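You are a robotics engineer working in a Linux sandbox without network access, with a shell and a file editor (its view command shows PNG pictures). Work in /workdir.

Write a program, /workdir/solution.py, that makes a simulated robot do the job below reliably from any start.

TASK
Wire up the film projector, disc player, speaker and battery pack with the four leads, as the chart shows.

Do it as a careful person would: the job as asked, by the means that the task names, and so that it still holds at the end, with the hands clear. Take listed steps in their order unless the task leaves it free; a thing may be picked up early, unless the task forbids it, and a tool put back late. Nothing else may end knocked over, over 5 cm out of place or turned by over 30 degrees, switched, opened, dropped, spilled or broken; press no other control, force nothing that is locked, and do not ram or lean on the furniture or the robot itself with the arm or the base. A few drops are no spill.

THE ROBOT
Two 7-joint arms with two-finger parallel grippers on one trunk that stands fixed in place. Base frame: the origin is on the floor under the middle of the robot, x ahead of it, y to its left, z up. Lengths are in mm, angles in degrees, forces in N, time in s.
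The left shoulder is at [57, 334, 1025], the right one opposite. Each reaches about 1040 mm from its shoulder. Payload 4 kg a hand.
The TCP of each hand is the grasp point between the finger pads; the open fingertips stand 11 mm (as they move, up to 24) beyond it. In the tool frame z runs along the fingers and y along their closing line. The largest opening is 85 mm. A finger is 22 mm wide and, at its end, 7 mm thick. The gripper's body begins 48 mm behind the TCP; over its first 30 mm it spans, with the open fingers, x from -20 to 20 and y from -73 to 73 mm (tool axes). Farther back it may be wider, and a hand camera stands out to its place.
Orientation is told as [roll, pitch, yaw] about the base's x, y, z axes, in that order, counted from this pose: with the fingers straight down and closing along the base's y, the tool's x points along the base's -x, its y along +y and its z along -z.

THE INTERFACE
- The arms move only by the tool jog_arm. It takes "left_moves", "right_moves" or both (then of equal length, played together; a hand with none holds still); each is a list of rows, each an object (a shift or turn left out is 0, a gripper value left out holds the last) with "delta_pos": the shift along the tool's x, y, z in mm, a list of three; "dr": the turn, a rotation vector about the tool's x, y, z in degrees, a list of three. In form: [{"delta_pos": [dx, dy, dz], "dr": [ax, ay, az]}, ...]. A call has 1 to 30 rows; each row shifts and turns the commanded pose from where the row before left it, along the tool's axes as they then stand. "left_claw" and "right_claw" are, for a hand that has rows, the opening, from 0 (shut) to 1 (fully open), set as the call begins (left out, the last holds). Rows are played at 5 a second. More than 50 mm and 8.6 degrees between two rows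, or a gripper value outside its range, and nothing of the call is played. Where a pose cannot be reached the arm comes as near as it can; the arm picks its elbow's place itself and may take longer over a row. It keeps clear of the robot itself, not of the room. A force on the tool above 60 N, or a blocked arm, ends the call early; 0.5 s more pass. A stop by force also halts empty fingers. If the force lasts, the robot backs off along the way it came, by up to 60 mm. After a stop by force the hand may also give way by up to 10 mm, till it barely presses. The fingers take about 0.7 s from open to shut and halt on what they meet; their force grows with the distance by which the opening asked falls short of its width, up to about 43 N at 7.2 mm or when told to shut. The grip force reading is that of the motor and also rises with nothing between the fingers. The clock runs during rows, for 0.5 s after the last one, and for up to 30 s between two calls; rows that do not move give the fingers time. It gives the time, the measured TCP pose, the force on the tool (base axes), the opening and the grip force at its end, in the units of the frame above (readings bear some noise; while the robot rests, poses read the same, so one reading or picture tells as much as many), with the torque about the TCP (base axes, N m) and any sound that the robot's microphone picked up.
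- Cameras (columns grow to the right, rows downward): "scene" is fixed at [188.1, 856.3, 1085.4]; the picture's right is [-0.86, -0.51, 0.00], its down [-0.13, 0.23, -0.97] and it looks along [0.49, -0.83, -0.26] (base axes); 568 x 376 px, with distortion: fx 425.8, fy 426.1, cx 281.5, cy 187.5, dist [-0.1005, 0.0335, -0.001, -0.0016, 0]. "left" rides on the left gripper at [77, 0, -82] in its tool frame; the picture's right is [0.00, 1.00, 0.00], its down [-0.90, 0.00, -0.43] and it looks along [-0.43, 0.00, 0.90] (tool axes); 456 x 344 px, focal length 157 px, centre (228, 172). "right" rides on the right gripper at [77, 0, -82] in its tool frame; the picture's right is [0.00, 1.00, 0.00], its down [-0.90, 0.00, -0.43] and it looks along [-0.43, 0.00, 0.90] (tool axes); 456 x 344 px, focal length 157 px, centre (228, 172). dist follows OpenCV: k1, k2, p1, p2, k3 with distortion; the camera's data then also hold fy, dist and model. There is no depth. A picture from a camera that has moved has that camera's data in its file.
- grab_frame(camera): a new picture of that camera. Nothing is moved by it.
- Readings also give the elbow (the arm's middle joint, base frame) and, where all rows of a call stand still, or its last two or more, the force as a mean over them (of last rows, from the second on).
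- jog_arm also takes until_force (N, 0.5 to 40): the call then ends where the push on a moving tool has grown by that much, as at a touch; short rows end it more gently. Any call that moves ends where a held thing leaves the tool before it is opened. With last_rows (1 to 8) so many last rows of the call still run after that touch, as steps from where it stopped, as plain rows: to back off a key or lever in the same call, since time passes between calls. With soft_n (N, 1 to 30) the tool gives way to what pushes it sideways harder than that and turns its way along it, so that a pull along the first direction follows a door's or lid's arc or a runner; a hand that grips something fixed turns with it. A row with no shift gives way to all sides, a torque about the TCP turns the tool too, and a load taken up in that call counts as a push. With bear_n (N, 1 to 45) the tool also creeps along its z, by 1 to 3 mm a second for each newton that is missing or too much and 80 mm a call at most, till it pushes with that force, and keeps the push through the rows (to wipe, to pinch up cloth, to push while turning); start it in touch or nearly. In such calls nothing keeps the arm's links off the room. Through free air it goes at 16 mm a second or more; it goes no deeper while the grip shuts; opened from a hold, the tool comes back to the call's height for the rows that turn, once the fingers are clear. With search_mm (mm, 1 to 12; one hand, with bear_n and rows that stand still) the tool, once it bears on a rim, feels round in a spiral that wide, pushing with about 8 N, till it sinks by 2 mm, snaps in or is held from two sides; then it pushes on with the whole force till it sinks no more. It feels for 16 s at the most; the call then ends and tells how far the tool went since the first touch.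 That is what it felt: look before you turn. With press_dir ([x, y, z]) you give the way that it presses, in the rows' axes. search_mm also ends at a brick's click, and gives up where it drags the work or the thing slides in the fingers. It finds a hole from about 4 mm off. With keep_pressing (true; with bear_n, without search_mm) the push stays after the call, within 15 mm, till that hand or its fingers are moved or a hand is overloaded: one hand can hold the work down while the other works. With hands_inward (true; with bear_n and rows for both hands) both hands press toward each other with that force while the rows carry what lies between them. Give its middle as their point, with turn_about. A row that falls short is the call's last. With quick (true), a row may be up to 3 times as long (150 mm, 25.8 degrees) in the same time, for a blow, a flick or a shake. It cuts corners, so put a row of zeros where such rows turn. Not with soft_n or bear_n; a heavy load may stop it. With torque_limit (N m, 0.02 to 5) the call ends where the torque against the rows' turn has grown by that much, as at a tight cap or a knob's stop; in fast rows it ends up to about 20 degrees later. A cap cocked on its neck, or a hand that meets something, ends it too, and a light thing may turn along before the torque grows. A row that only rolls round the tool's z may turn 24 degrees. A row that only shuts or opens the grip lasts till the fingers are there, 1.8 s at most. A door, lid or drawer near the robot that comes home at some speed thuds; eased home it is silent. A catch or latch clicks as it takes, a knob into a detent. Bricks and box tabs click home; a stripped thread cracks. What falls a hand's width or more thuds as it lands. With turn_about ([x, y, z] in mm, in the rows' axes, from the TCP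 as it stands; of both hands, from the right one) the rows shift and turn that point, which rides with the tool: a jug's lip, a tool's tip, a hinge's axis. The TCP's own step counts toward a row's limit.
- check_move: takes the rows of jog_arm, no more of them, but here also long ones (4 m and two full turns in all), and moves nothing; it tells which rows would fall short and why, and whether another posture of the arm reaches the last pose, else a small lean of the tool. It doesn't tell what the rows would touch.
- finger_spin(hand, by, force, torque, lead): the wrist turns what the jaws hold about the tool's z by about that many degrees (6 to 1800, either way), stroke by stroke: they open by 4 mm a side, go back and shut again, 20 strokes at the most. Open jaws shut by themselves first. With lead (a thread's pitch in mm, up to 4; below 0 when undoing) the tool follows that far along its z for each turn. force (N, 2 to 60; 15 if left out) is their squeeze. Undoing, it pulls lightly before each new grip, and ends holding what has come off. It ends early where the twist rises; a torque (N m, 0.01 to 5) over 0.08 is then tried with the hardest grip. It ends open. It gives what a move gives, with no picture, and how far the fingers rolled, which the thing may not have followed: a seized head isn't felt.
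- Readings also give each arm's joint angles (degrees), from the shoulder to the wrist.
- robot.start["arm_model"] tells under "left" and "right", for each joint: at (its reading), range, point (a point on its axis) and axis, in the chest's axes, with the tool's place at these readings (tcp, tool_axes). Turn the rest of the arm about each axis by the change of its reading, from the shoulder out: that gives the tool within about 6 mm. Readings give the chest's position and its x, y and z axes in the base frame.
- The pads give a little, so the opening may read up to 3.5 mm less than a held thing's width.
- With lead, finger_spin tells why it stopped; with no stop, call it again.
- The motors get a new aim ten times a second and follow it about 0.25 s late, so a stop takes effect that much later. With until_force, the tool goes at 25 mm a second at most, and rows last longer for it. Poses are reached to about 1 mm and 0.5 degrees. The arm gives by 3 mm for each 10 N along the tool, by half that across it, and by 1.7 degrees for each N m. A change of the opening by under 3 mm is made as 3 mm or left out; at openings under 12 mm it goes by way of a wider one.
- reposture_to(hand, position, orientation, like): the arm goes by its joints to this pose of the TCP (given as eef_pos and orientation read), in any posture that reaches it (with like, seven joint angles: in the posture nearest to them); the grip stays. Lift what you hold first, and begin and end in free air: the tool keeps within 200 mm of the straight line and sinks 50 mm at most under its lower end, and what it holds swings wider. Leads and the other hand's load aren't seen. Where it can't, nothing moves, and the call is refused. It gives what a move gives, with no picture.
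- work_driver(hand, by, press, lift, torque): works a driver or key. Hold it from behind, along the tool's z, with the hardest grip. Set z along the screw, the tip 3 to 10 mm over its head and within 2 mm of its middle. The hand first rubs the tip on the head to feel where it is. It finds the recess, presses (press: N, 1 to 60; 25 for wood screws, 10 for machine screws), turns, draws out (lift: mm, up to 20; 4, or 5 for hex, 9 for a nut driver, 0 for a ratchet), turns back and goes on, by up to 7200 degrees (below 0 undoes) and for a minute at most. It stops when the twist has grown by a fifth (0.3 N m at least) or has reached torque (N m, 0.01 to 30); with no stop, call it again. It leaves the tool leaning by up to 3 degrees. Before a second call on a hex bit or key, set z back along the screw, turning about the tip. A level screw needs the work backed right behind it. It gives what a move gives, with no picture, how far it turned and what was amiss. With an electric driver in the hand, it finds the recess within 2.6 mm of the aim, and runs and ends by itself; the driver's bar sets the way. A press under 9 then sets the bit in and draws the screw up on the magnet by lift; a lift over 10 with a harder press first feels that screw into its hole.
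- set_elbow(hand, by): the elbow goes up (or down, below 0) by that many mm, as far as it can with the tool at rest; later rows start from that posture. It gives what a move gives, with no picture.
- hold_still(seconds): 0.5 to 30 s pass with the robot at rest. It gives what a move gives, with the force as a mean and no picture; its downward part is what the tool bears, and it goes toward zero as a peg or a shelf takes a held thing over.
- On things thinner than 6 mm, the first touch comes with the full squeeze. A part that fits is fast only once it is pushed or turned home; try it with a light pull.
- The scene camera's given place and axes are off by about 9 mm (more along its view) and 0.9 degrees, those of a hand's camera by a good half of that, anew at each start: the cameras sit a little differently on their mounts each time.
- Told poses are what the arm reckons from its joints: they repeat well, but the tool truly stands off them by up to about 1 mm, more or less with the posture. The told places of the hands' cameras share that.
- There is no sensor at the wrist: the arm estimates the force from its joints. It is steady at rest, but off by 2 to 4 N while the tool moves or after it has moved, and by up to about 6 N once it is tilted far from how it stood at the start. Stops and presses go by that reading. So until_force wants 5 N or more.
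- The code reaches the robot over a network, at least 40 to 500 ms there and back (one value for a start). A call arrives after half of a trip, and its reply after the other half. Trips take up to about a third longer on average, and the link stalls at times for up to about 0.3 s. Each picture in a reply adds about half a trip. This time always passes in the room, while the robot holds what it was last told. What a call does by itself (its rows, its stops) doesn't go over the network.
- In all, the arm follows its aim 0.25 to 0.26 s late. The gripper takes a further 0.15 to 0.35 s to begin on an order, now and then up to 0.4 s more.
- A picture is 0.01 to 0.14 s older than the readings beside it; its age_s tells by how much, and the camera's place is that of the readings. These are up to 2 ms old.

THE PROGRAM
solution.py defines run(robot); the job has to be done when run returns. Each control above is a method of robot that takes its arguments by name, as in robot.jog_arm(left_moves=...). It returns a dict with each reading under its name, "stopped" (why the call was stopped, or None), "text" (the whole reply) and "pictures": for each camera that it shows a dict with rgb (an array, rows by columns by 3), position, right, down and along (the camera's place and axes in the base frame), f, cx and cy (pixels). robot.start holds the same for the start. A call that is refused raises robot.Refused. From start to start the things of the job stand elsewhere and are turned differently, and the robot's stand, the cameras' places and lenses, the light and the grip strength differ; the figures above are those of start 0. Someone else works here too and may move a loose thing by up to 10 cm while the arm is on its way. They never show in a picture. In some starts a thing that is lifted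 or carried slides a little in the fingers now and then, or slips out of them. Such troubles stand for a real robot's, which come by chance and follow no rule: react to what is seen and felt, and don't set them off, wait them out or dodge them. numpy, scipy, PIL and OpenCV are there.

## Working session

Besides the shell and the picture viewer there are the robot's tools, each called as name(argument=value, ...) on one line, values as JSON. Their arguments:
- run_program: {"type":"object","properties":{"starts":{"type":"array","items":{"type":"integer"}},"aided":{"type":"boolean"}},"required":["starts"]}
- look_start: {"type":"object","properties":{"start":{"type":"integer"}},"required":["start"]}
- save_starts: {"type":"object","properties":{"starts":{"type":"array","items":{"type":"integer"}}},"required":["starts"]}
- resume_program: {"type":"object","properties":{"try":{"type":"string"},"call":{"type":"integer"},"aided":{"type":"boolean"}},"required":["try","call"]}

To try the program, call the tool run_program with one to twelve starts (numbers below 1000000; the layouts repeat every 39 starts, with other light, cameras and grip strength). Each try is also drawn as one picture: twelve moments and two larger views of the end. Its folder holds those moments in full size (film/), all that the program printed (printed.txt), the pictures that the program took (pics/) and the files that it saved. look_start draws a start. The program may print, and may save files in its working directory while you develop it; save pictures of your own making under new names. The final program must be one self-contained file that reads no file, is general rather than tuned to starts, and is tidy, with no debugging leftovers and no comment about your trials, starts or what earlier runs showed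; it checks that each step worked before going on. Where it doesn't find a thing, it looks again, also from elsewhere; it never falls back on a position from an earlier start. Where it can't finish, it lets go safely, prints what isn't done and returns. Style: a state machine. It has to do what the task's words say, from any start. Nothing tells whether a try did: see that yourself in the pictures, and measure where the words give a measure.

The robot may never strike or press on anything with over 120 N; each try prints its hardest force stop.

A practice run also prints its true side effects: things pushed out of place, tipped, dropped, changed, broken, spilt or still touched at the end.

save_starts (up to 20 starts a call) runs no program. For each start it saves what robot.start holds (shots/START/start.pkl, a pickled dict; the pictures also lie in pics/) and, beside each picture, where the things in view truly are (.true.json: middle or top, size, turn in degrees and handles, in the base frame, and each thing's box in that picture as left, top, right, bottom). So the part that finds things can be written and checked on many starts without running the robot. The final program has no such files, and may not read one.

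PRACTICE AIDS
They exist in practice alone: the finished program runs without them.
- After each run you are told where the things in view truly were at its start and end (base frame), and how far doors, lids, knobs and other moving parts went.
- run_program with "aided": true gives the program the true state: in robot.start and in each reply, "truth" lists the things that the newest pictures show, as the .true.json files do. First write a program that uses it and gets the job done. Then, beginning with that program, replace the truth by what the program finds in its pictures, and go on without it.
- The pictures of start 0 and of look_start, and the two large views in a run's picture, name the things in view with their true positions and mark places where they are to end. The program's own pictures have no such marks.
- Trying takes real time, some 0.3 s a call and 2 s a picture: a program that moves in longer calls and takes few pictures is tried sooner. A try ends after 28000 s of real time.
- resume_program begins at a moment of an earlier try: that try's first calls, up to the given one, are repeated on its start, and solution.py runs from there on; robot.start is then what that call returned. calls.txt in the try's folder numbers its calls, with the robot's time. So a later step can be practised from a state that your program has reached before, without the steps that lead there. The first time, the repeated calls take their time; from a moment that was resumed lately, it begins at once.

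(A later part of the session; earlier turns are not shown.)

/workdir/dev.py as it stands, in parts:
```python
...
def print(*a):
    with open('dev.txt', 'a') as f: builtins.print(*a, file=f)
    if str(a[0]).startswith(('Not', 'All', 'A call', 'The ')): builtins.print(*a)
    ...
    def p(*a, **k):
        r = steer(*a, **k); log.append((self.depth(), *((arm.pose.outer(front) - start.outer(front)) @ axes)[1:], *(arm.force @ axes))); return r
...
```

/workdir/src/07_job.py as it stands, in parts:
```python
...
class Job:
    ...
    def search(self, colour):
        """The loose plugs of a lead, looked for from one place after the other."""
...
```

```bash
cd /workdir && sed -n 300,600p src/07_job.py; cat t27.py t26.py lay.py t9.py; nproc; ls shots | wc -l
```

```text
    def look_closely(self):
        """Whether the errand's plug shows from above at its place. Notes its place and its kind more exactly."""
        errand, (x, y, _) = self.errand, self.errand.plug.middle
        arms = self.arms_for_errand()
        arm = next((arm for arm in arms if arm.is_near(hand_pose(x + 30, y, arm.table + 110, 0, 24))), arms[0])
        errand.from_above = self.bench.leads_in(self.look_down(arm, x, y, (85, 150)), arm)
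        sockets = {socket.kind: socket for socket in (*self.open_sockets(errand.plug.kind.colour), errand.socket)}
        near = np.arange(-70, 71, 2.0)
        for found in find_plugs(errand.from_above, sockets, x + near, y + near, self.duds):
            if np.linalg.norm(found.middle - errand.plug.middle) < 13:
                errand.plug, errand.socket = found, sockets[found.kind]
                return True
        return False

    def grip(self):
        errand, arm, footing = self.errand, self.errand.arm, self.errand.grasp.footing
        view = self.look_from(arm, errand.grasp.hand(errand.plug, arm).plus(48 * UP), opening=footing.opening)
        if footing.purpose is not Purpose.TUG:
            lying = errand.plug.pose.plus((arm.table - errand.from_above.table) * UP)
            plug = fit_plug(self.bench.leads_in(view, arm), replace(errand.plug, pose=lying), (4, 4, 6))
            if plug.score < 0.55 or np.linalg.norm(plug.middle - errand.plug.middle) > 7:
                return self.dud("the plug isn't where it seemed to be")
            errand.plug = plug
        hand = errand.grasp.hand(errand.plug, arm)
        self.failed_grips.append((footing.purpose, footing.spot(errand.plug)))
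        arm.move(hand.plus(14 * UP), step=18)
        arm.settle(hand.plus(14 * UP))
        arm.play([arm.aim.plus(-7 * UP), arm.aim.plus(-14 * UP)])
        if arm.force[2] > 12 or abs(arm.pose.origin[2] - hand.origin[2]) > 2.5:
            arm.move(hand.plus(self.CARRY_HEIGHT * UP))
            return self.set_back("the fingers came down on something")
        arm.set_opening(0)
        if not self.still_holds():
            width = arm.opening
            arm.set_opening(footing.opening)
            arm.move(hand.plus(self.CARRY_HEIGHT * UP))
            return self.dud(f"the fingers shut to {width} mm")
        errand.held = hand.plus(arm.pose.origin - hand.origin).inverse() @ errand.plug.pose
        self.duds, self.failed_grips = [], []
        self.reseats.clear()
        if footing.purpose is not Purpose.PLUG_IN:
            return State.LAY_DOWN
        self.note_hold()
        arm.move(hand.plus(self.CARRY_HEIGHT * UP), step=16)
        return State.SIGHT

    def note_hold(self):
        """Notes how the plug lies in the fingers, which have centred it and lined it up."""
        errand, hand = self.errand, self.errand.arm.pose
        ahead = np.cross(hand.axes[:, 1], UP)
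        origin = hand.outer(hand.inner(errand.plug.pose.origin) * (1, 0, 1))
        errand.held = hand.inverse() @ Pose(origin, np.stack([ahead, hand.axes[:, 1], np.cross(ahead, hand.axes[:, 1])], 1))
        errand.picture = self.hold_picture()

    def hold_picture(self):
        arm = self.errand.arm
        return HoldPicture(self.bench.leads_in(arm.look(), arm), Plug(self.errand.plug.kind, arm.pose @ self.errand.held))

    def still_holds(self):
        footing, opening = self.errand.grasp.footing, self.errand.arm.opening
        return 1.5 < opening < footing.width if footing.purpose is Purpose.TUG else abs(opening - footing.width) < 1.8

    # ----- from the fingers into the socket

    def holding(self, gap, left=0.0, up=0.0, pitch=0.0):
        """The hand's pose with the pin's end that far before its socket."""
        errand = self.errand
        pose = self.bench.seat(errand.socket, errand.arm).moved(-gap - errand.plug.kind.pin, left, up)
        return pose.turned((0, pitch, 0)) @ errand.held.inverse()

    def sight(self):
        errand, arm, socket = self.errand, self.errand.arm, self.errand.socket
        aside = np.copysign(46 + 1.4 * socket.kind.width, self.bench.seat(socket, arm).inner(arm.pose.origin)[1])
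        self.travel(arm, self.holding(66, aside, 20, pitch=20), step=25)
        if not self.still_holds():
            return self.dropped()
        if abs(errand.picture.slides(self.hold_picture())).max() > (2.5 if errand.misses else 4.5):
            print(f"{socket}: the plug has slid in the fingers")
            return State.LAY_DOWN
        if not (self.sees_socket(self.holding(50, aside, 34, pitch=-5), 26, 3.0) or self.locate(arm, socket.device, step=25)):
            print(f"{socket}: the socket doesn't show")
            return State.LAY_DOWN
        self.sees_socket(self.holding(16), 5, 2.5)
        return State.PUSH if self.still_holds() else self.dropped()

    def sees_socket(self, hand, reach, border):
        """Looks from there for the errand's socket, and notes where its device stands."""
        arm, socket = self.errand.arm, self.errand.socket
        view = self.look_from(arm, hand, step=25)
        face, seen = refine_face(view, socket.device, self.bench.empty(socket.device),
                                 self.bench.face(socket.device, arm), reach, border)
        if socket in seen:
            self.bench.faces[socket.device] = face
        return socket in seen

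    def let_go(self):
        self.errand.arm.set_opening(self.errand.grasp.footing.width + 12)
        self.errand.held = None

    def dropped(self):
        arm = self.errand.arm
        self.last_seen[self.errand.plug.kind.colour] = [arm.pose.origin[1]]
        self.let_go()
        arm.move(arm.aim.plus((-10, 0, 30)))
        return self.set_back("the plug has slipped out of the fingers")

    def push(self):
        errand, arm = self.errand, self.errand.arm
        start = self.holding(2.5, *errand.offset)
        arm.move(start, step=8)
        arm.settle(start)
        depth, _ = self.press(start, rock=1.7, most_force=23, most_depth=errand.plug.kind.pin + 40)
        if errand.socket in self.latched or depth > 4:
            return State.RELEASE
        print(f"{errand.socket}: the plug has missed the hole")
        arm.move(self.holding(14), step=6)
        if not self.still_holds():
            return self.dropped()
        errand.misses += 1
        errand.offset = next(self.offsets[errand.socket])
        return State.SIGHT if errand.misses < self.MOST_MISSES else State.LAY_DOWN

    def depth(self):
        """How far the held plug's pin is in its socket."""
        errand, arm = self.errand, self.errand.arm
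        return self.bench.seat(errand.socket, arm).inner(arm.pose.outer(errand.held.origin))[0] + errand.plug.kind.pin

    def press(self, start, rock, most_force, most_depth):
        """Pushes the plug on from start until it snaps home. Gives how deep it went and the hardest push.

        Once it is in the hole and goes hard it is rocked up and down, so that it can't stay cocked.
        """
        errand, arm = self.errand, self.errand.arm
        ahead = self.bench.seat(errand.socket, arm).axes[:, 0]
        lifts = itertools.cycle(rock * np.array(self.ROCKING))
        arm.sounds, steps, line, spare = "", [], start, len(self.ROCKING)
        while spare and len(steps) < 50 and "snap" not in arm.sounds:
            depth, push = self.depth(), -arm.force @ ahead
            on_rim = depth < 2.5 and any(depth - then < 0.5 and push - before > 12 for then, before in steps)
            steps.append((depth, push))
            if on_rim or depth > most_depth or np.linalg.norm(arm.force + push * ahead) > 22:
                break
            advance = 3.0
            if depth > 2.5 and push > 12:
                line, advance = start.plus(next(lifts) * UP), 1.5
            if max(push, 1.1 * (arm.aim.origin - arm.pose.origin) @ ahead) > most_force:
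                advance, spare = 0.0, spare - 1
            if not self.steer(line, advance, sag=0.2 * advance * (push > 4)):
                break
        arm.play(arm.route([arm.pose], step=8))                              # takes the load off the arm
        if "snap" in arm.sounds:
            self.latched.add(errand.socket)
        return self.depth(), max(push for _, push in steps)

    def steer(self, line, advance, sag):
        """Sets the arm's aim ahead, and takes out what the yielding arm lets the plug stray from its line."""
        arm, front = self.errand.arm, self.errand.held.origin
        axes = self.bench.seat(self.errand.socket, arm).axes
        for step in ((advance, 0, sag), (0, 0, 0)):
            stray = (arm.pose.outer(front) - line.outer(front) - 0.2 * arm.force) @ axes * (0, 1, 1)
            if "snap" not in arm.sounds and (any(step) or abs(stray).max() > 0.6):
                aim = arm.aim.plus(axes @ (step - 0.75 * stray))
                straight = aim.turned(0.4 * arm.pose.turn_to(line))
                if not arm.play([straight.plus(aim.outer(front) - straight.outer(front))] * 2):
                    return False
        return True

    def release(self):
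        errand, arm, device = self.errand, self.errand.arm, self.errand.socket.device
        given = self.depth() - errand.plug.kind.pin                          # by a device that has slid back
        if given > 1.5 and errand.socket in self.latched:
            self.bench.faces[device] = self.bench.faces[device].moved(given)
        axes = self.bench.faces[device].axes
        self.let_go()
        arm.move(arm.aim.plus(axes @ (-4, 0, 25)), arm.aim.plus(axes @ (-20, 0, 60)), step=30)
        self.bench.filled.add(errand.socket)
        if errand.socket not in self.latched:
            print(f"{errand.socket}: the plug hasn't snapped home")
            self.errand = Errand(None, errand.socket, arm)
            return State.RESEAT
        print(f"{errand.socket}: plugged in")
        return State.CHOOSE

    def lay_down(self):
        self.put_down()
        return self.set_back("the plug is laid down to be taken anew")

    def put_down(self):
        """Lays the held plug on a free spot on the way to its socket, pointing ahead."""
        errand, arm, footing = self.errand, self.errand.arm, self.errand.grasp.footing
        kind = errand.plug.kind
        leads = self.bench.leads_in(arm.look(), arm) if footing.purpose is Purpose.PLUG_IN else errand.from_above
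        here = Plug(kind, arm.pose @ errand.held).middle
        onward = self.bench.seat(errand.socket, arm).outer((-100, 0, 0)) - here
        spot = free_spot(leads, here + onward * min(0.5, 50 / np.linalg.norm(onward)), self.bench.front)
        hand = level_pose(*spot[:2], arm.table + kind.height / 2).moved(kind.length / 2) @ errand.held.inverse()
        tips = hand.outer(grid((-FINGER_HALF, FINGER_HALF), (0,), (finger_reach(footing.width),)))
        hand = hand.plus(max(1.0, arm.table + 2.0 - tips[:, 2].min()) * UP)
        while self.bench.room(hand, footing.width + 12) < 6:
            hand = hand.plus((-8, 0, 0))
        if footing.purpose is Purpose.TUG and is_covered(errand.plug, leads):
            arm.move(arm.aim.plus(3 * UP), arm.aim.plus(3 * UP - 35 * errand.plug.pose.axes[:, 0]), step=8)
        if footing.purpose is not Purpose.PLUG_IN:
            arm.move(arm.aim.plus(self.CARRY_HEIGHT * UP), step=16)
        self.travel(arm, hand.plus(self.CARRY_HEIGHT * UP), step=22)
        arm.move(hand.plus(14 * UP), step=16)
        arm.move(hand, step=5, until_force=8)
        self.let_go()
        arm.move(hand.plus(self.CARRY_HEIGHT * UP), step=30)
        self.last_seen[kind.colour] = [spot[1]]

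    # ----- the end

    def inspect(self):
        for device in sorted(DEVICES, key=lambda device: self.bench.faces[device].origin[1]):
            arm = self.arms_for(self.bench.faces[device].origin[1])[0]
            self.locate(arm, device, least=0)
            for socket in (socket for socket in WIRED if socket.device is device):
                plug = self.seated_plug(arm, socket)
                if socket in self.latched:
                    doubtful = not self.is_home(plug, self.bench.seat(socket, arm)) and not self.reseats[socket]
                else:
                    doubtful = (plug or socket in self.bench.filled) and self.reseats[socket] < 3
                if doubtful:
                    self.errand = Errand(None, socket, arm)
                    return State.RESEAT
        return State.CHOOSE if self.open_sockets() else State.FINISH

    def seated_plug(self, arm, socket):
        """The plug that shows in the socket from above, or None."""
        expected = Plug(socket.kind, self.bench.seat(socket, arm))
        view = self.look_down(arm, *expected.middle[:2], (150,))
        plug = fit_plug(self.bench.leads_in(view, arm, with_plugs=False), expected, (10, 2, 2))
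        along, aside, _ = expected.pose.inner(plug.pose.origin)
        in_line = abs(aside) < 8 and abs(wrap(plug.pose.yaw - expected.pose.yaw)) < 30
        return plug if plug.score > 0.55 and in_line and -socket.kind.pin - 5 < along < 12 else None

    @staticmethod
    def is_home(plug, seat):
        return plug and seat.inner(plug.pose.origin)[0] > -4.5 and abs(wrap(plug.pose.yaw - seat.yaw)) < 7

    def reseat(self):
        """Takes a plug that is in its socket by its sleeve, where the fingers can't slip, and presses it home."""
        errand, arm, socket = self.errand, self.errand.arm, self.errand.socket
        self.reseats[socket] += 1
        self.bench.filled.add(socket)
        self.locate(arm, socket.device, least=0)
        seat = self.bench.seat(socket, arm)
        errand.plug = self.seated_plug(arm, socket) or Plug(socket.kind, seat.moved(-3))
        self.bench.filled.remove(socket)
        straight = seat.moved(min(0.0, seat.inner(errand.plug.pose.origin)[0]))
        held = next((held for held in sleeve_grips(socket.kind, arm.side)
                     if has_room_for_sleeve(straight @ held.inverse(), self.bench)
                     and arm.can_reach([straight @ held.inverse()])), None)
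        if held is None:
            self.bench.filled.add(socket)
            return self.set_back("there is no room to press the plug home")
        start = straight @ held.inverse()
        hand = start.plus(errand.plug.sleeve - Plug(socket.kind, straight).sleeve)
        self.travel(arm, hand.moved(z=-45), opening=SLEEVE_OPENING)
        arm.move(hand, step=10, until_force=14)
        arm.set_opening(0)
        is_in = arm.opening > CORD + 0.6
        if is_in:
            errand.held = held
            start = start.plus(1.2 * (socket not in self.latched) * UP)      # a plug that isn't fast hangs down
            arm.move(start, step=4)
            _, push = self.press(start, rock=2.8, most_force=36, most_depth=self.depth() + 24)
            is_in = "snap" in arm.sounds or push > 8
        arm.set_opening(SLEEVE_OPENING)
        arm.move(arm.aim.moved(z=-55), step=20)
        if not is_in:
            self.latched.discard(socket)
            return self.set_back("the plug isn't in the socket")
        self.bench.filled.add(socket)
        print(f"{socket}: pressed home" if socket in self.latched else f"{socket}: the plug still hasn't snapped home")
        return State.CHOOSE

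    def finish(self):
        if self.errand and self.errand.grasp and self.errand.held:
            self.put_down()
        for arm in (self.left, self.right):
            if arm.opening < SLEEVE_OPENING - 5:
                arm.set_opening(SLEEVE_OPENING)
            self.park(arm)
        for socket in WIRED:
            if socket not in self.latched:
                print(f"Not done: {socket}", "holds a plug that may not be fast" if socket in self.bench.filled else "is empty")
        if self.latched == set(WIRED):
            print("All four leads are plugged in.")
        return State.DONE


def run(robot):
    Job(robot).run()
from dv import *
import re,os,sys
from PIL import Image
tiles=[]
for s in range(39):
    runs=[r for r in sorted(glob.glob(f'runs/0[12]*_start{s}')) if os.path.exists(r+'/dev.txt') and os.path.exists(r+'/v001.pkl')]
    im=np.zeros((200,330,3),np.uint8)
    if runs:
        r=runs[-1]; m=[re.search(r'v(\d+)',l)[1] for l in open(r+'/dev.txt') if '#calibrate' in l]
        if m:
            d=load(r[5:],int(m[0])+1); v=d['v']; b=d['bench']; f=b.faces[PROJECTOR].origin
            pts=grid(f[0]+20-1.5*np.arange(200),f[1]+270-1.5*np.arange(330),(742,)).reshape(200,330,3)
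            im=np.clip(v.sample(v.rgb,pts),0,255).astype(np.uint8)
    cv2.putText(im,str(s),(5,20),0,0.7,(255,255,0),2); tiles.append(im)
tiles.append(0*tiles[0])
Image.fromarray(np.vstack([np.hstack(tiles[i:i+5]) for i in range(0,40,5)])).save('tmp/m.png')
from dv import *
import sys,time
d=load('020_start15',48); b=d['bench']; A=d['A']; A.is_near=staticmethod(lambda h:True)
L=b.leads_in(d['v'],A); near=np.arange(-70,71,2.)
p=find_plugs(L,[HDMI],689+near,37+near)[0]
t=time.time(); F=free_footings(p,L); print(len(F),time.time()-t)
for pur in Purpose:
    t=time.time(); G=list(grasps_for(p,F,pur,socket_of(PROJECTOR,'VIDEO IN'),A,b)); print(pur,len(G),time.time()-t)
    for g in G[:8]: print('  ',g.footing.place.origin[:2],g.footing.skew,g.turn,g.lean,hand_place(g.hand(p,A)))
import json,glob,numpy as np
for s in range(39):
    T={}
    for f in glob.glob(f'shots/{s}/**/*.true.json',recursive=True):
        j=json.load(open(f))
        for t in (j if isinstance(j,list) else j.get('things',j.get('truth'))):
            T[(t['name'],tuple(np.round(t['centre'])))]=t
    out=[]
    for c in ('white','blue','red','green'):
        out.append(c[0]+':'+' '.join('%s(%d,%d)'%({13:'C',17:'A'}.get(t['size'][0],''),*t['centre'][:2]) for k,t in sorted(T.items(),key=lambda kt:-kt[0][1][1]) if k[0]==c+' plug'))
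    f=[t for k,t in T.items() if k[0]=='film projector']
    print(s,[(int(t['centre'][0]-80),int(t['centre'][1]+95)) for t in f],' '.join(out))
from dv import *
import sys
run=sys.argv[1]; ns=[int(a) for a in sys.argv[2:]]
ims=[]
for n in ns:
    d=load(run,n); im=draw(d['v'],[],sc=1 if len(ns)>4 else 2)
    cv2.putText(im,str(n),(5,20),0,0.7,(255,255,0),2)
    ims.append(im)
cols=3 if len(ns)>4 else 2
while len(ims)%cols: ims.append(0*ims[0])
from PIL import Image
Image.fromarray(np.vstack([np.hstack(ims[i:i+cols]) for i in range(0,len(ims),cols)])).save('tmp/m.png')
2
39
```

```bash
cd /workdir && cp -r src tmp/src_before_order && python t27.py && python lay.py
```

```text
0 [] w:C(537,439) A(560,301) b:(654,166) (648,-104) r:(686,26) (651,-57) g:(654,-197) (640,-296)
1 [(691, 0)] w:C(580,393) A(584,253) b:(499,122) (531,-147) r:(592,-31) (604,-120) g:(630,-306) (618,-406)
2 [] w:C(597,424) A(611,285) b:(569,96) (539,-172) r:(621,-18) (584,-100) g:(627,-261) (602,-358)
3 [] w:C(573,381) A(597,244) b:(569,184) (478,-70) r:(639,-139) (616,-226) g:(539,-271) (590,-357)
4 [] w:C(715,469) A(668,337) b:(601,212) (619,-58) r:(659,-104) (674,-193) g:(671,-145) (663,-244)
5 [] w:C(561,482) A(550,343) b:(541,282) (492,17) r:(628,-11) (608,-99) g:(530,-157) (555,-254)
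6 [(691, 0)] w:C(529,402) A(564,266) b:(584,215) (562,-54) r:(596,-115) (581,-203) g:(627,-169) (619,-269)
7 [] w:C(644,293) A(592,162) b:(629,218) (619,-52) r:(658,-123) (665,-213) g:(590,-170) (561,-266)
8 [] w:C(532,419) A(588,290) b:(505,217) (606,-33) r:(598,-105) (613,-194) g:(607,-238) (592,-337)
9 [(691, 0)] w:C(485,389) A(518,253) b:(580,203) (518,-59) r:(607,-110) (586,-197) g:(572,-261) (575,-361)
10 [] w:C(599,422) A(602,282) b:(591,200) (583,-70) r:(565,-117) (575,-206) g:(607,-262) (574,-357)
11 [(691, 0)] w:C(614,440) A(533,326) b:(619,207) (538,-50) r:(598,-101) (600,-191) g:(564,-253) (539,-349)
12 [(691, 0)] w:C(488,388) A(515,250) b:(564,130) (534,-139) r:(637,-134) (620,-223) g:(564,-286) (589,-383)
13 [(741, 50)] w:C(628,351) A(625,211) b:(654,281) (569,25) r:(688,-57) (679,-146) g:(624,-222) (637,-321)
14 [(691, 50)] w:C(541,487) A(558,348) b:(636,276) (528,29) r:(616,-50) (600,-138) g:(618,-246) (561,-328)
15 [] w:C(624,432) A(585,297) b:(629,221) (653,-47) r:(647,-8) (634,-97) g:(677,-221) (706,-317)
16 [] w:C(681,370) A(674,230) b:(613,122) (655,-145) r:(656,-108) (662,-198) g:(654,-340) (662,-440)
17 [] w:C(622,445) A(576,313) b:(582,254) (616,-14) r:(685,-16) (681,-106) g:(658,-202) (623,-296)
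18 [] w:C(610,273) A(539,152) b:(659,129) (611,-137) r:(652,-210) (663,-299) g:(586,-259) (650,-346)
19 [] w:C(614,463) A(634,324) b:(546,189) (507,-79) r:(605,-132) (624,-220) g:(533,-237) (516,-335)
20 [] w:C(480,316) A(552,196) b:(575,123) (610,-145) r:(613,-195) (606,-285) g:(537,-229) (529,-322)
21 [] w:C(535,415) A(594,288) b:(573,227) (631,-37) r:(614,-133) (584,-218) g:(570,-263) (587,-362)
22 [(691, -50)] w:C(567,375) A(525,242) b:(519,173) (582,-89) r:(639,-49) (639,-139) g:(543,-201) (488,-285)
23 [(691, 0)] w:C(535,305) A(541,163) b:(578,207) (618,-60) r:(551,-87) (566,-166) g:(588,-259) (633,-348)
24 [(691, 100)] w:C(577,555) A(573,415) b:(557,323) (592,56) r:(573,-5) (593,-93) g:(600,-135) (595,-235)
25 [] w:C(507,323) A(515,184) b:(616,213) (615,-57) r:(568,-110) (553,-199) g:(574,-274) (621,-362)
26 [] w:C(525,398) A(523,258) b:(586,110) (571,-159) r:(596,-12) (552,-90) g:(538,-232) (504,-326)
27 [] w:C(609,366) A(528,252) b:(603,107) (639,-160) r:(631,19) (637,-70) g:(646,-261) (667,-359)
28 [] w:C(691,525) A(656,389) b:(567,294) (611,28) r:(684,-5) (637,-82) g:(564,-149) (608,-238)
29 [] w:C(615,374) A(636,236) b:(579,190) (514,-77) r:(608,4) (627,-84) g:(526,-240) (569,-330)
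30 [] w:C(534,430) A(569,294) b:(610,113) (603,-157) r:(575,-112) (567,-201) g:(580,-287) (579,-386)
31 [] w:C(534,424) A(519,285) b:(516,131) (549,-138) r:(626,-84) (628,-174) g:(554,-241) (508,-329)
32 [(691, 0)] w:C(511,425) A(528,286) b:(577,209) (501,-50) r:(585,-121) (576,-211) g:(617,-325) (636,-423)
33 [(741, 0)] w:C(644,400) A(630,261) b:(568,100) (661,-153) r:(646,-107) (651,-197) g:(562,-233) (605,-323)
34 [(691, 0)] w:C(624,391) A(577,259) b:(631,113) (538,-141) r:(617,-6) (623,-96) g:(570,-291) (596,-388)
35 [(691, 0)] w:C(567,313) A(580,174) b:(502,224) (608,-24) r:(616,-119) (611,-208) g:(611,-161) (608,-260)
36 [] w:C(487,193) A(510,55) b:(620,118) (496,-122) r:(632,-122) (627,-211) g:(612,-257) (598,-356)
37 [(691, 0)] w:C(577,429) A(625,298) b:(512,199) (623,-47) r:(585,-119) (591,-209) g:(601,-272) (628,-369)
38 [] w:C(621,347) A(607,207) b:(586,97) (531,-168) r:(609,-215) (583,-302) g:(595,-425) (638,-515)
```

View /workdir/tmp/m.png

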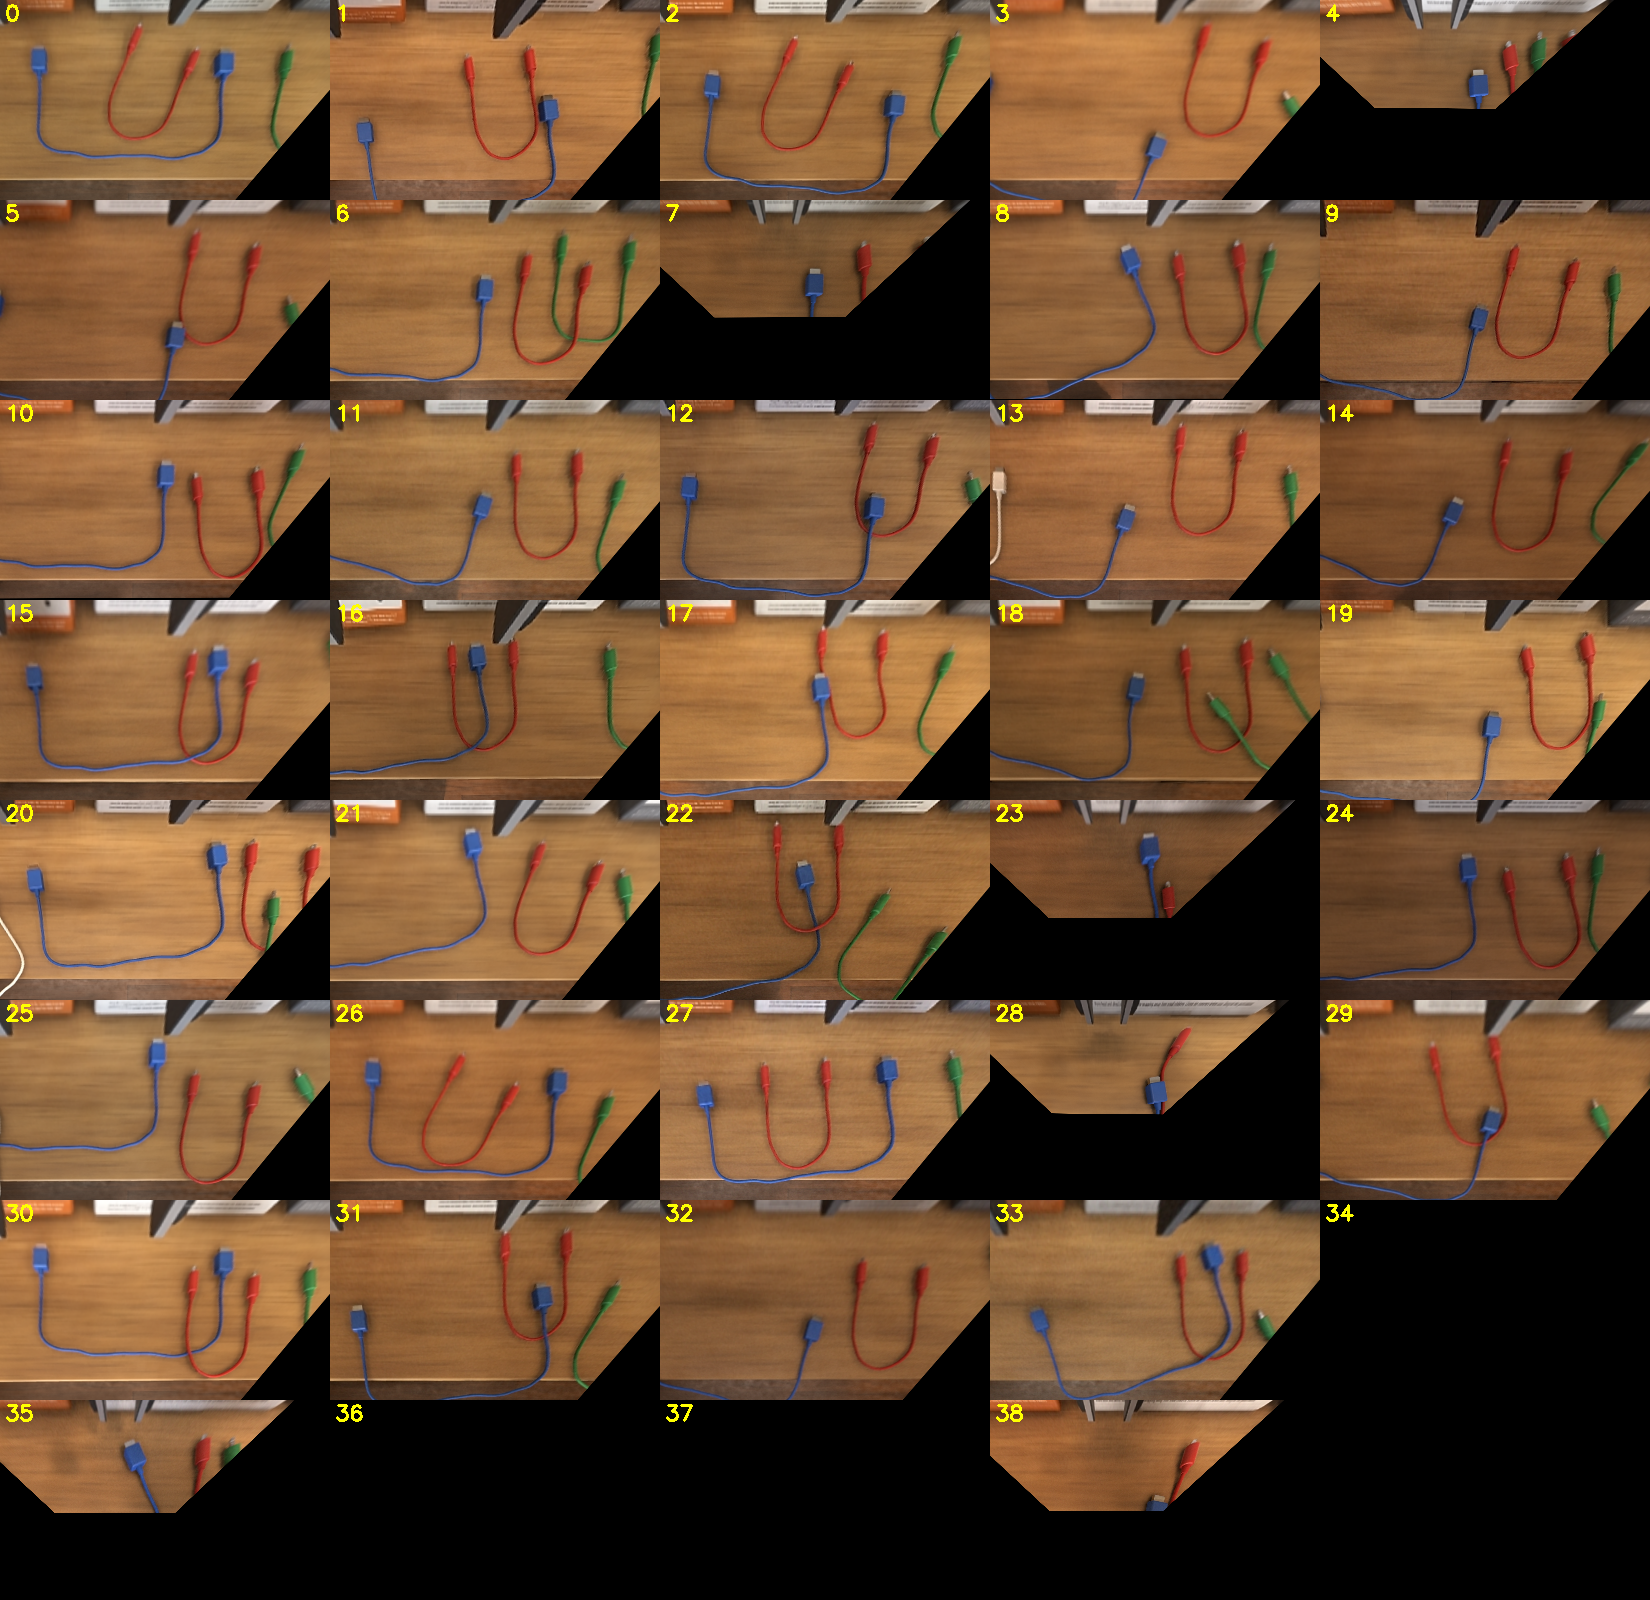

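```bash
cd /workdir && cat > t28.py <<'E'
import re,glob,os,subprocess,numpy as np
lay={}
for l in subprocess.check_output(['python','lay.py'],text=True).splitlines():
    s=int(l.split()[0]); lay[s]={c:[(int(a),int(b)) for a,b in re.findall(r'\((-?\d+),(-?\d+)\)',seg)] for c,seg in re.findall(r'([wbrg]):([^:]*?)(?= [wbrg]:|$)',l)}
for s in range(39):
    runs=[r for r in sorted(glob.glob(f'runs/0[12]*_start{s}')) if os.path.exists(r+'/dev.txt')]
    if not runs: continue
    t=open(runs[-1]+'/dev.txt').read()
    out=[]
    for c in ('blue','green'):
        m=re.search(r'#search (?:%s )?\[\(\'%s.*'%(c,{'blue':'HDMI','green':'jack'}[c]),t)
        if m:
            P=[tuple(map(float,x)) for x in re.findall(r'array\(\[\s*(-?[\d.]+)\s*,\s*(-?[\d.]+)\s*\]\), (-?\d+)',m[0])]
            out.append(c[0]+' '+' '.join('(%d,%d)+(%d,%d,%d°)'%(*a,p[0]+5-a[0],p[1]-a[1],p[2]) for a,p in zip(lay[s][c[0]],P)))
    print(runs[-1][5:],'red',lay[s]['r'][0][1],'|',' | '.join(out),'sh',t.count(' SHIFT '),'tug',t.count(' TUG '))
E
python t28.py
```

```text
012_start0 red 26 | b (654,166)+(5,-1,-1°) (648,-104)+(6,-1,-3°) | g (654,-197)+(4,0,-8°) (640,-296)+(4,0,-8°) sh 0 tug 0
013_start1 red -31 | b (499,122)+(5,-1,6°) (531,-147)+(5,-1,5°) | g (630,-306)+(4,-2,-7°) (618,-406)+(4,-1,-8°) sh 0 tug 0
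020_start2 red -18 | b (569,96)+(3,0,-6°) (539,-172)+(5,0,-8°) | g (627,-261)+(1,0,-14°) (602,-358)+(1,1,-15°) sh 0 tug 1
015_start3 red -139 | b (569,184)+(5,0,-19°) (478,-70)+(5,0,-22°) | g (539,-271)+(4,-1,31°) (590,-357)+(4,-1,30°) sh 1 tug 0
014_start4 red -104 |  sh 0 tug 0
015_start5 red -11 | b (541,282)+(4,0,-10°) (492,17)+(5,-1,-9°) | g (530,-157)+(2,0,14°) (555,-254)+(1,0,14°) sh 0 tug 1
015_start6 red -115 | b (584,215)+(4,0,-3°) (562,-54)+(5,0,-7°) | g (627,-169)+(0,33,2°) (619,-269)+(3,0,-9°) sh 0 tug 0
014_start7 red -123 |  sh 0 tug 0
020_start8 red -105 | b (505,217)+(4,0,23°) (606,-33)+(5,0,21°) | g (607,-238)+(5,0,-8°) (592,-337)+(6,0,-8°) sh 0 tug 0
015_start9 red -110 | b (580,203)+(6,0,-11°) (518,-59)+(24,28,-2°) | g (572,-261)+(3,0,1°) (575,-361)+(3,0,0°) sh 0 tug 0
020_start10 red -117 | b (591,200)+(5,0,-1°) (583,-70)+(5,0,-4°) | g (607,-262)+(2,0,-19°) (574,-357)+(2,1,-20°) sh 0 tug 0
015_start11 red -101 | b (619,207)+(6,0,-15°) (538,-50)+(21,21,-10°) | g (564,-253)+(2,0,-15°) (539,-349)+(2,0,-15°) sh 0 tug 0
013_start12 red -134 | b (564,130)+(5,0,-6°) (534,-139)+(49,171,70°) | g (564,-286)+(3,0,14°) (589,-383)+(2,0,14°) sh 0 tug 0
015_start13 red -57 | b (654,281)+(4,0,-17°) (569,25)+(9,3,-19°) | g (624,-222)+(3,1,7°) (637,-321)+(3,1,8°) sh 1 tug 0
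015_start14 red -50 | b (636,276)+(6,0,-22°) (528,29)+(13,4,-23°) | g (618,-246)+(1,1,-36°) (561,-328)+(1,1,-35°) sh 0 tug 0
021_start15 red -8 | b (629,221)+(6,0,5°) (653,-47)+(39,80,-88°) | g (677,-221)+(3,1,17°) (706,-317)+(3,2,17°) sh 0 tug 10
013_start16 red -108 | b (613,122)+(4,0,6°) (655,-145)+(36,71,22°) | g (654,-340)+(6,1,4°) (662,-440)+(6,2,5°) sh 0 tug 1
015_start17 red -16 | b (582,254)+(4,0,8°) (616,-14)+(9,12,7°) | g (658,-202)+(2,-1,-20°) (623,-296)+(2,0,-21°) sh 0 tug 0
013_start18 red -210 | b (659,129)+(5,0,-9°) (611,-137)+(15,-24,-25°) | g (586,-259)+(44,177,47°) (650,-346)+(5,12,-38°) sh 0 tug 0
013_start19 red -132 | b (546,189)+(6,0,-7°) (507,-79)+(7,0,-9°) | g (533,-237)+(4,-1,-10°) (516,-335)+(6,-1,-10°) sh 0 tug 0
021_start20 red -195 | b (575,123)+(4,0,7°) (610,-145)+(12,52,22°) | g (537,-229)+(69,250,50°) (529,-322)+(20,73,-67°) sh 2 tug 1
021_start21 red -133 | b (573,227)+(4,0,14°) (631,-37)+(4,0,13°) | g (570,-263)+(3,0,9°) (587,-362)+(2,0,9°) sh 0 tug 0
021_start22 red -49 | b (519,173)+(5,0,14°) (582,-89)+(7,3,9°) | g (543,-201)+(2,0,-34°) (488,-285)+(2,0,-33°) sh 1 tug 0
014_start23 red -87 |  sh 0 tug 0
021_start24 red -5 | b (557,323)+(5,0,8°) (592,56)+(4,-1,6°) | g (600,-135)+(3,0,-3°) (595,-235)+(3,0,-3°) sh 1 tug 0
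021_start25 red -110 | b (616,213)+(6,0,3°) (615,-57)+(6,0,-2°) | g (574,-274)+(2,0,28°) (621,-362)+(2,0,29°) sh 0 tug 0
021_start26 red -12 | b (586,110)+(4,1,-2°) (571,-159)+(6,0,-5°) | g (538,-232)+(2,0,-20°) (504,-326)+(2,0,-20°) sh 3 tug 0
021_start27 red 19 | b (603,107)+(4,0,7°) (639,-160)+(5,0,6°) | g (646,-261)+(2,0,12°) (667,-359)+(1,0,11°) sh 0 tug 0
014_start28 red -5 |  sh 0 tug 0
021_start29 red 4 | b (579,190)+(5,0,-12°) (514,-77)+(49,121,41°) | g (526,-240)+(2,0,26°) (569,-330)+(1,-1,25°) sh 0 tug 0
021_start30 red -112 | b (610,113)+(4,1,-2°) (603,-157)+(8,6,-17°) | g (580,-287)+(1,1,0°) (579,-386)+(1,0,-1°) sh 1 tug 0
021_start31 red -84 | b (516,131)+(4,0,7°) (549,-138)+(20,170,68°) | g (554,-241)+(4,0,-28°) (508,-329)+(3,0,-28°) sh 1 tug 0
013_start32 red -121 | b (577,209)+(6,-1,-15°) (501,-50)+(6,-2,-18°) | g (617,-325)+(4,0,11°) (636,-423)+(3,-1,11°) sh 0 tug 0
021_start33 red -107 | b (568,100)+(6,0,16°) (661,-153)+(31,198,109°) | g (562,-233)+(3,0,26°) (605,-323)+(3,0,26°) sh 10 tug 3
014_start35 red -119 |  sh 0 tug 0
014_start38 red -215 |  sh 0 tug 0
```

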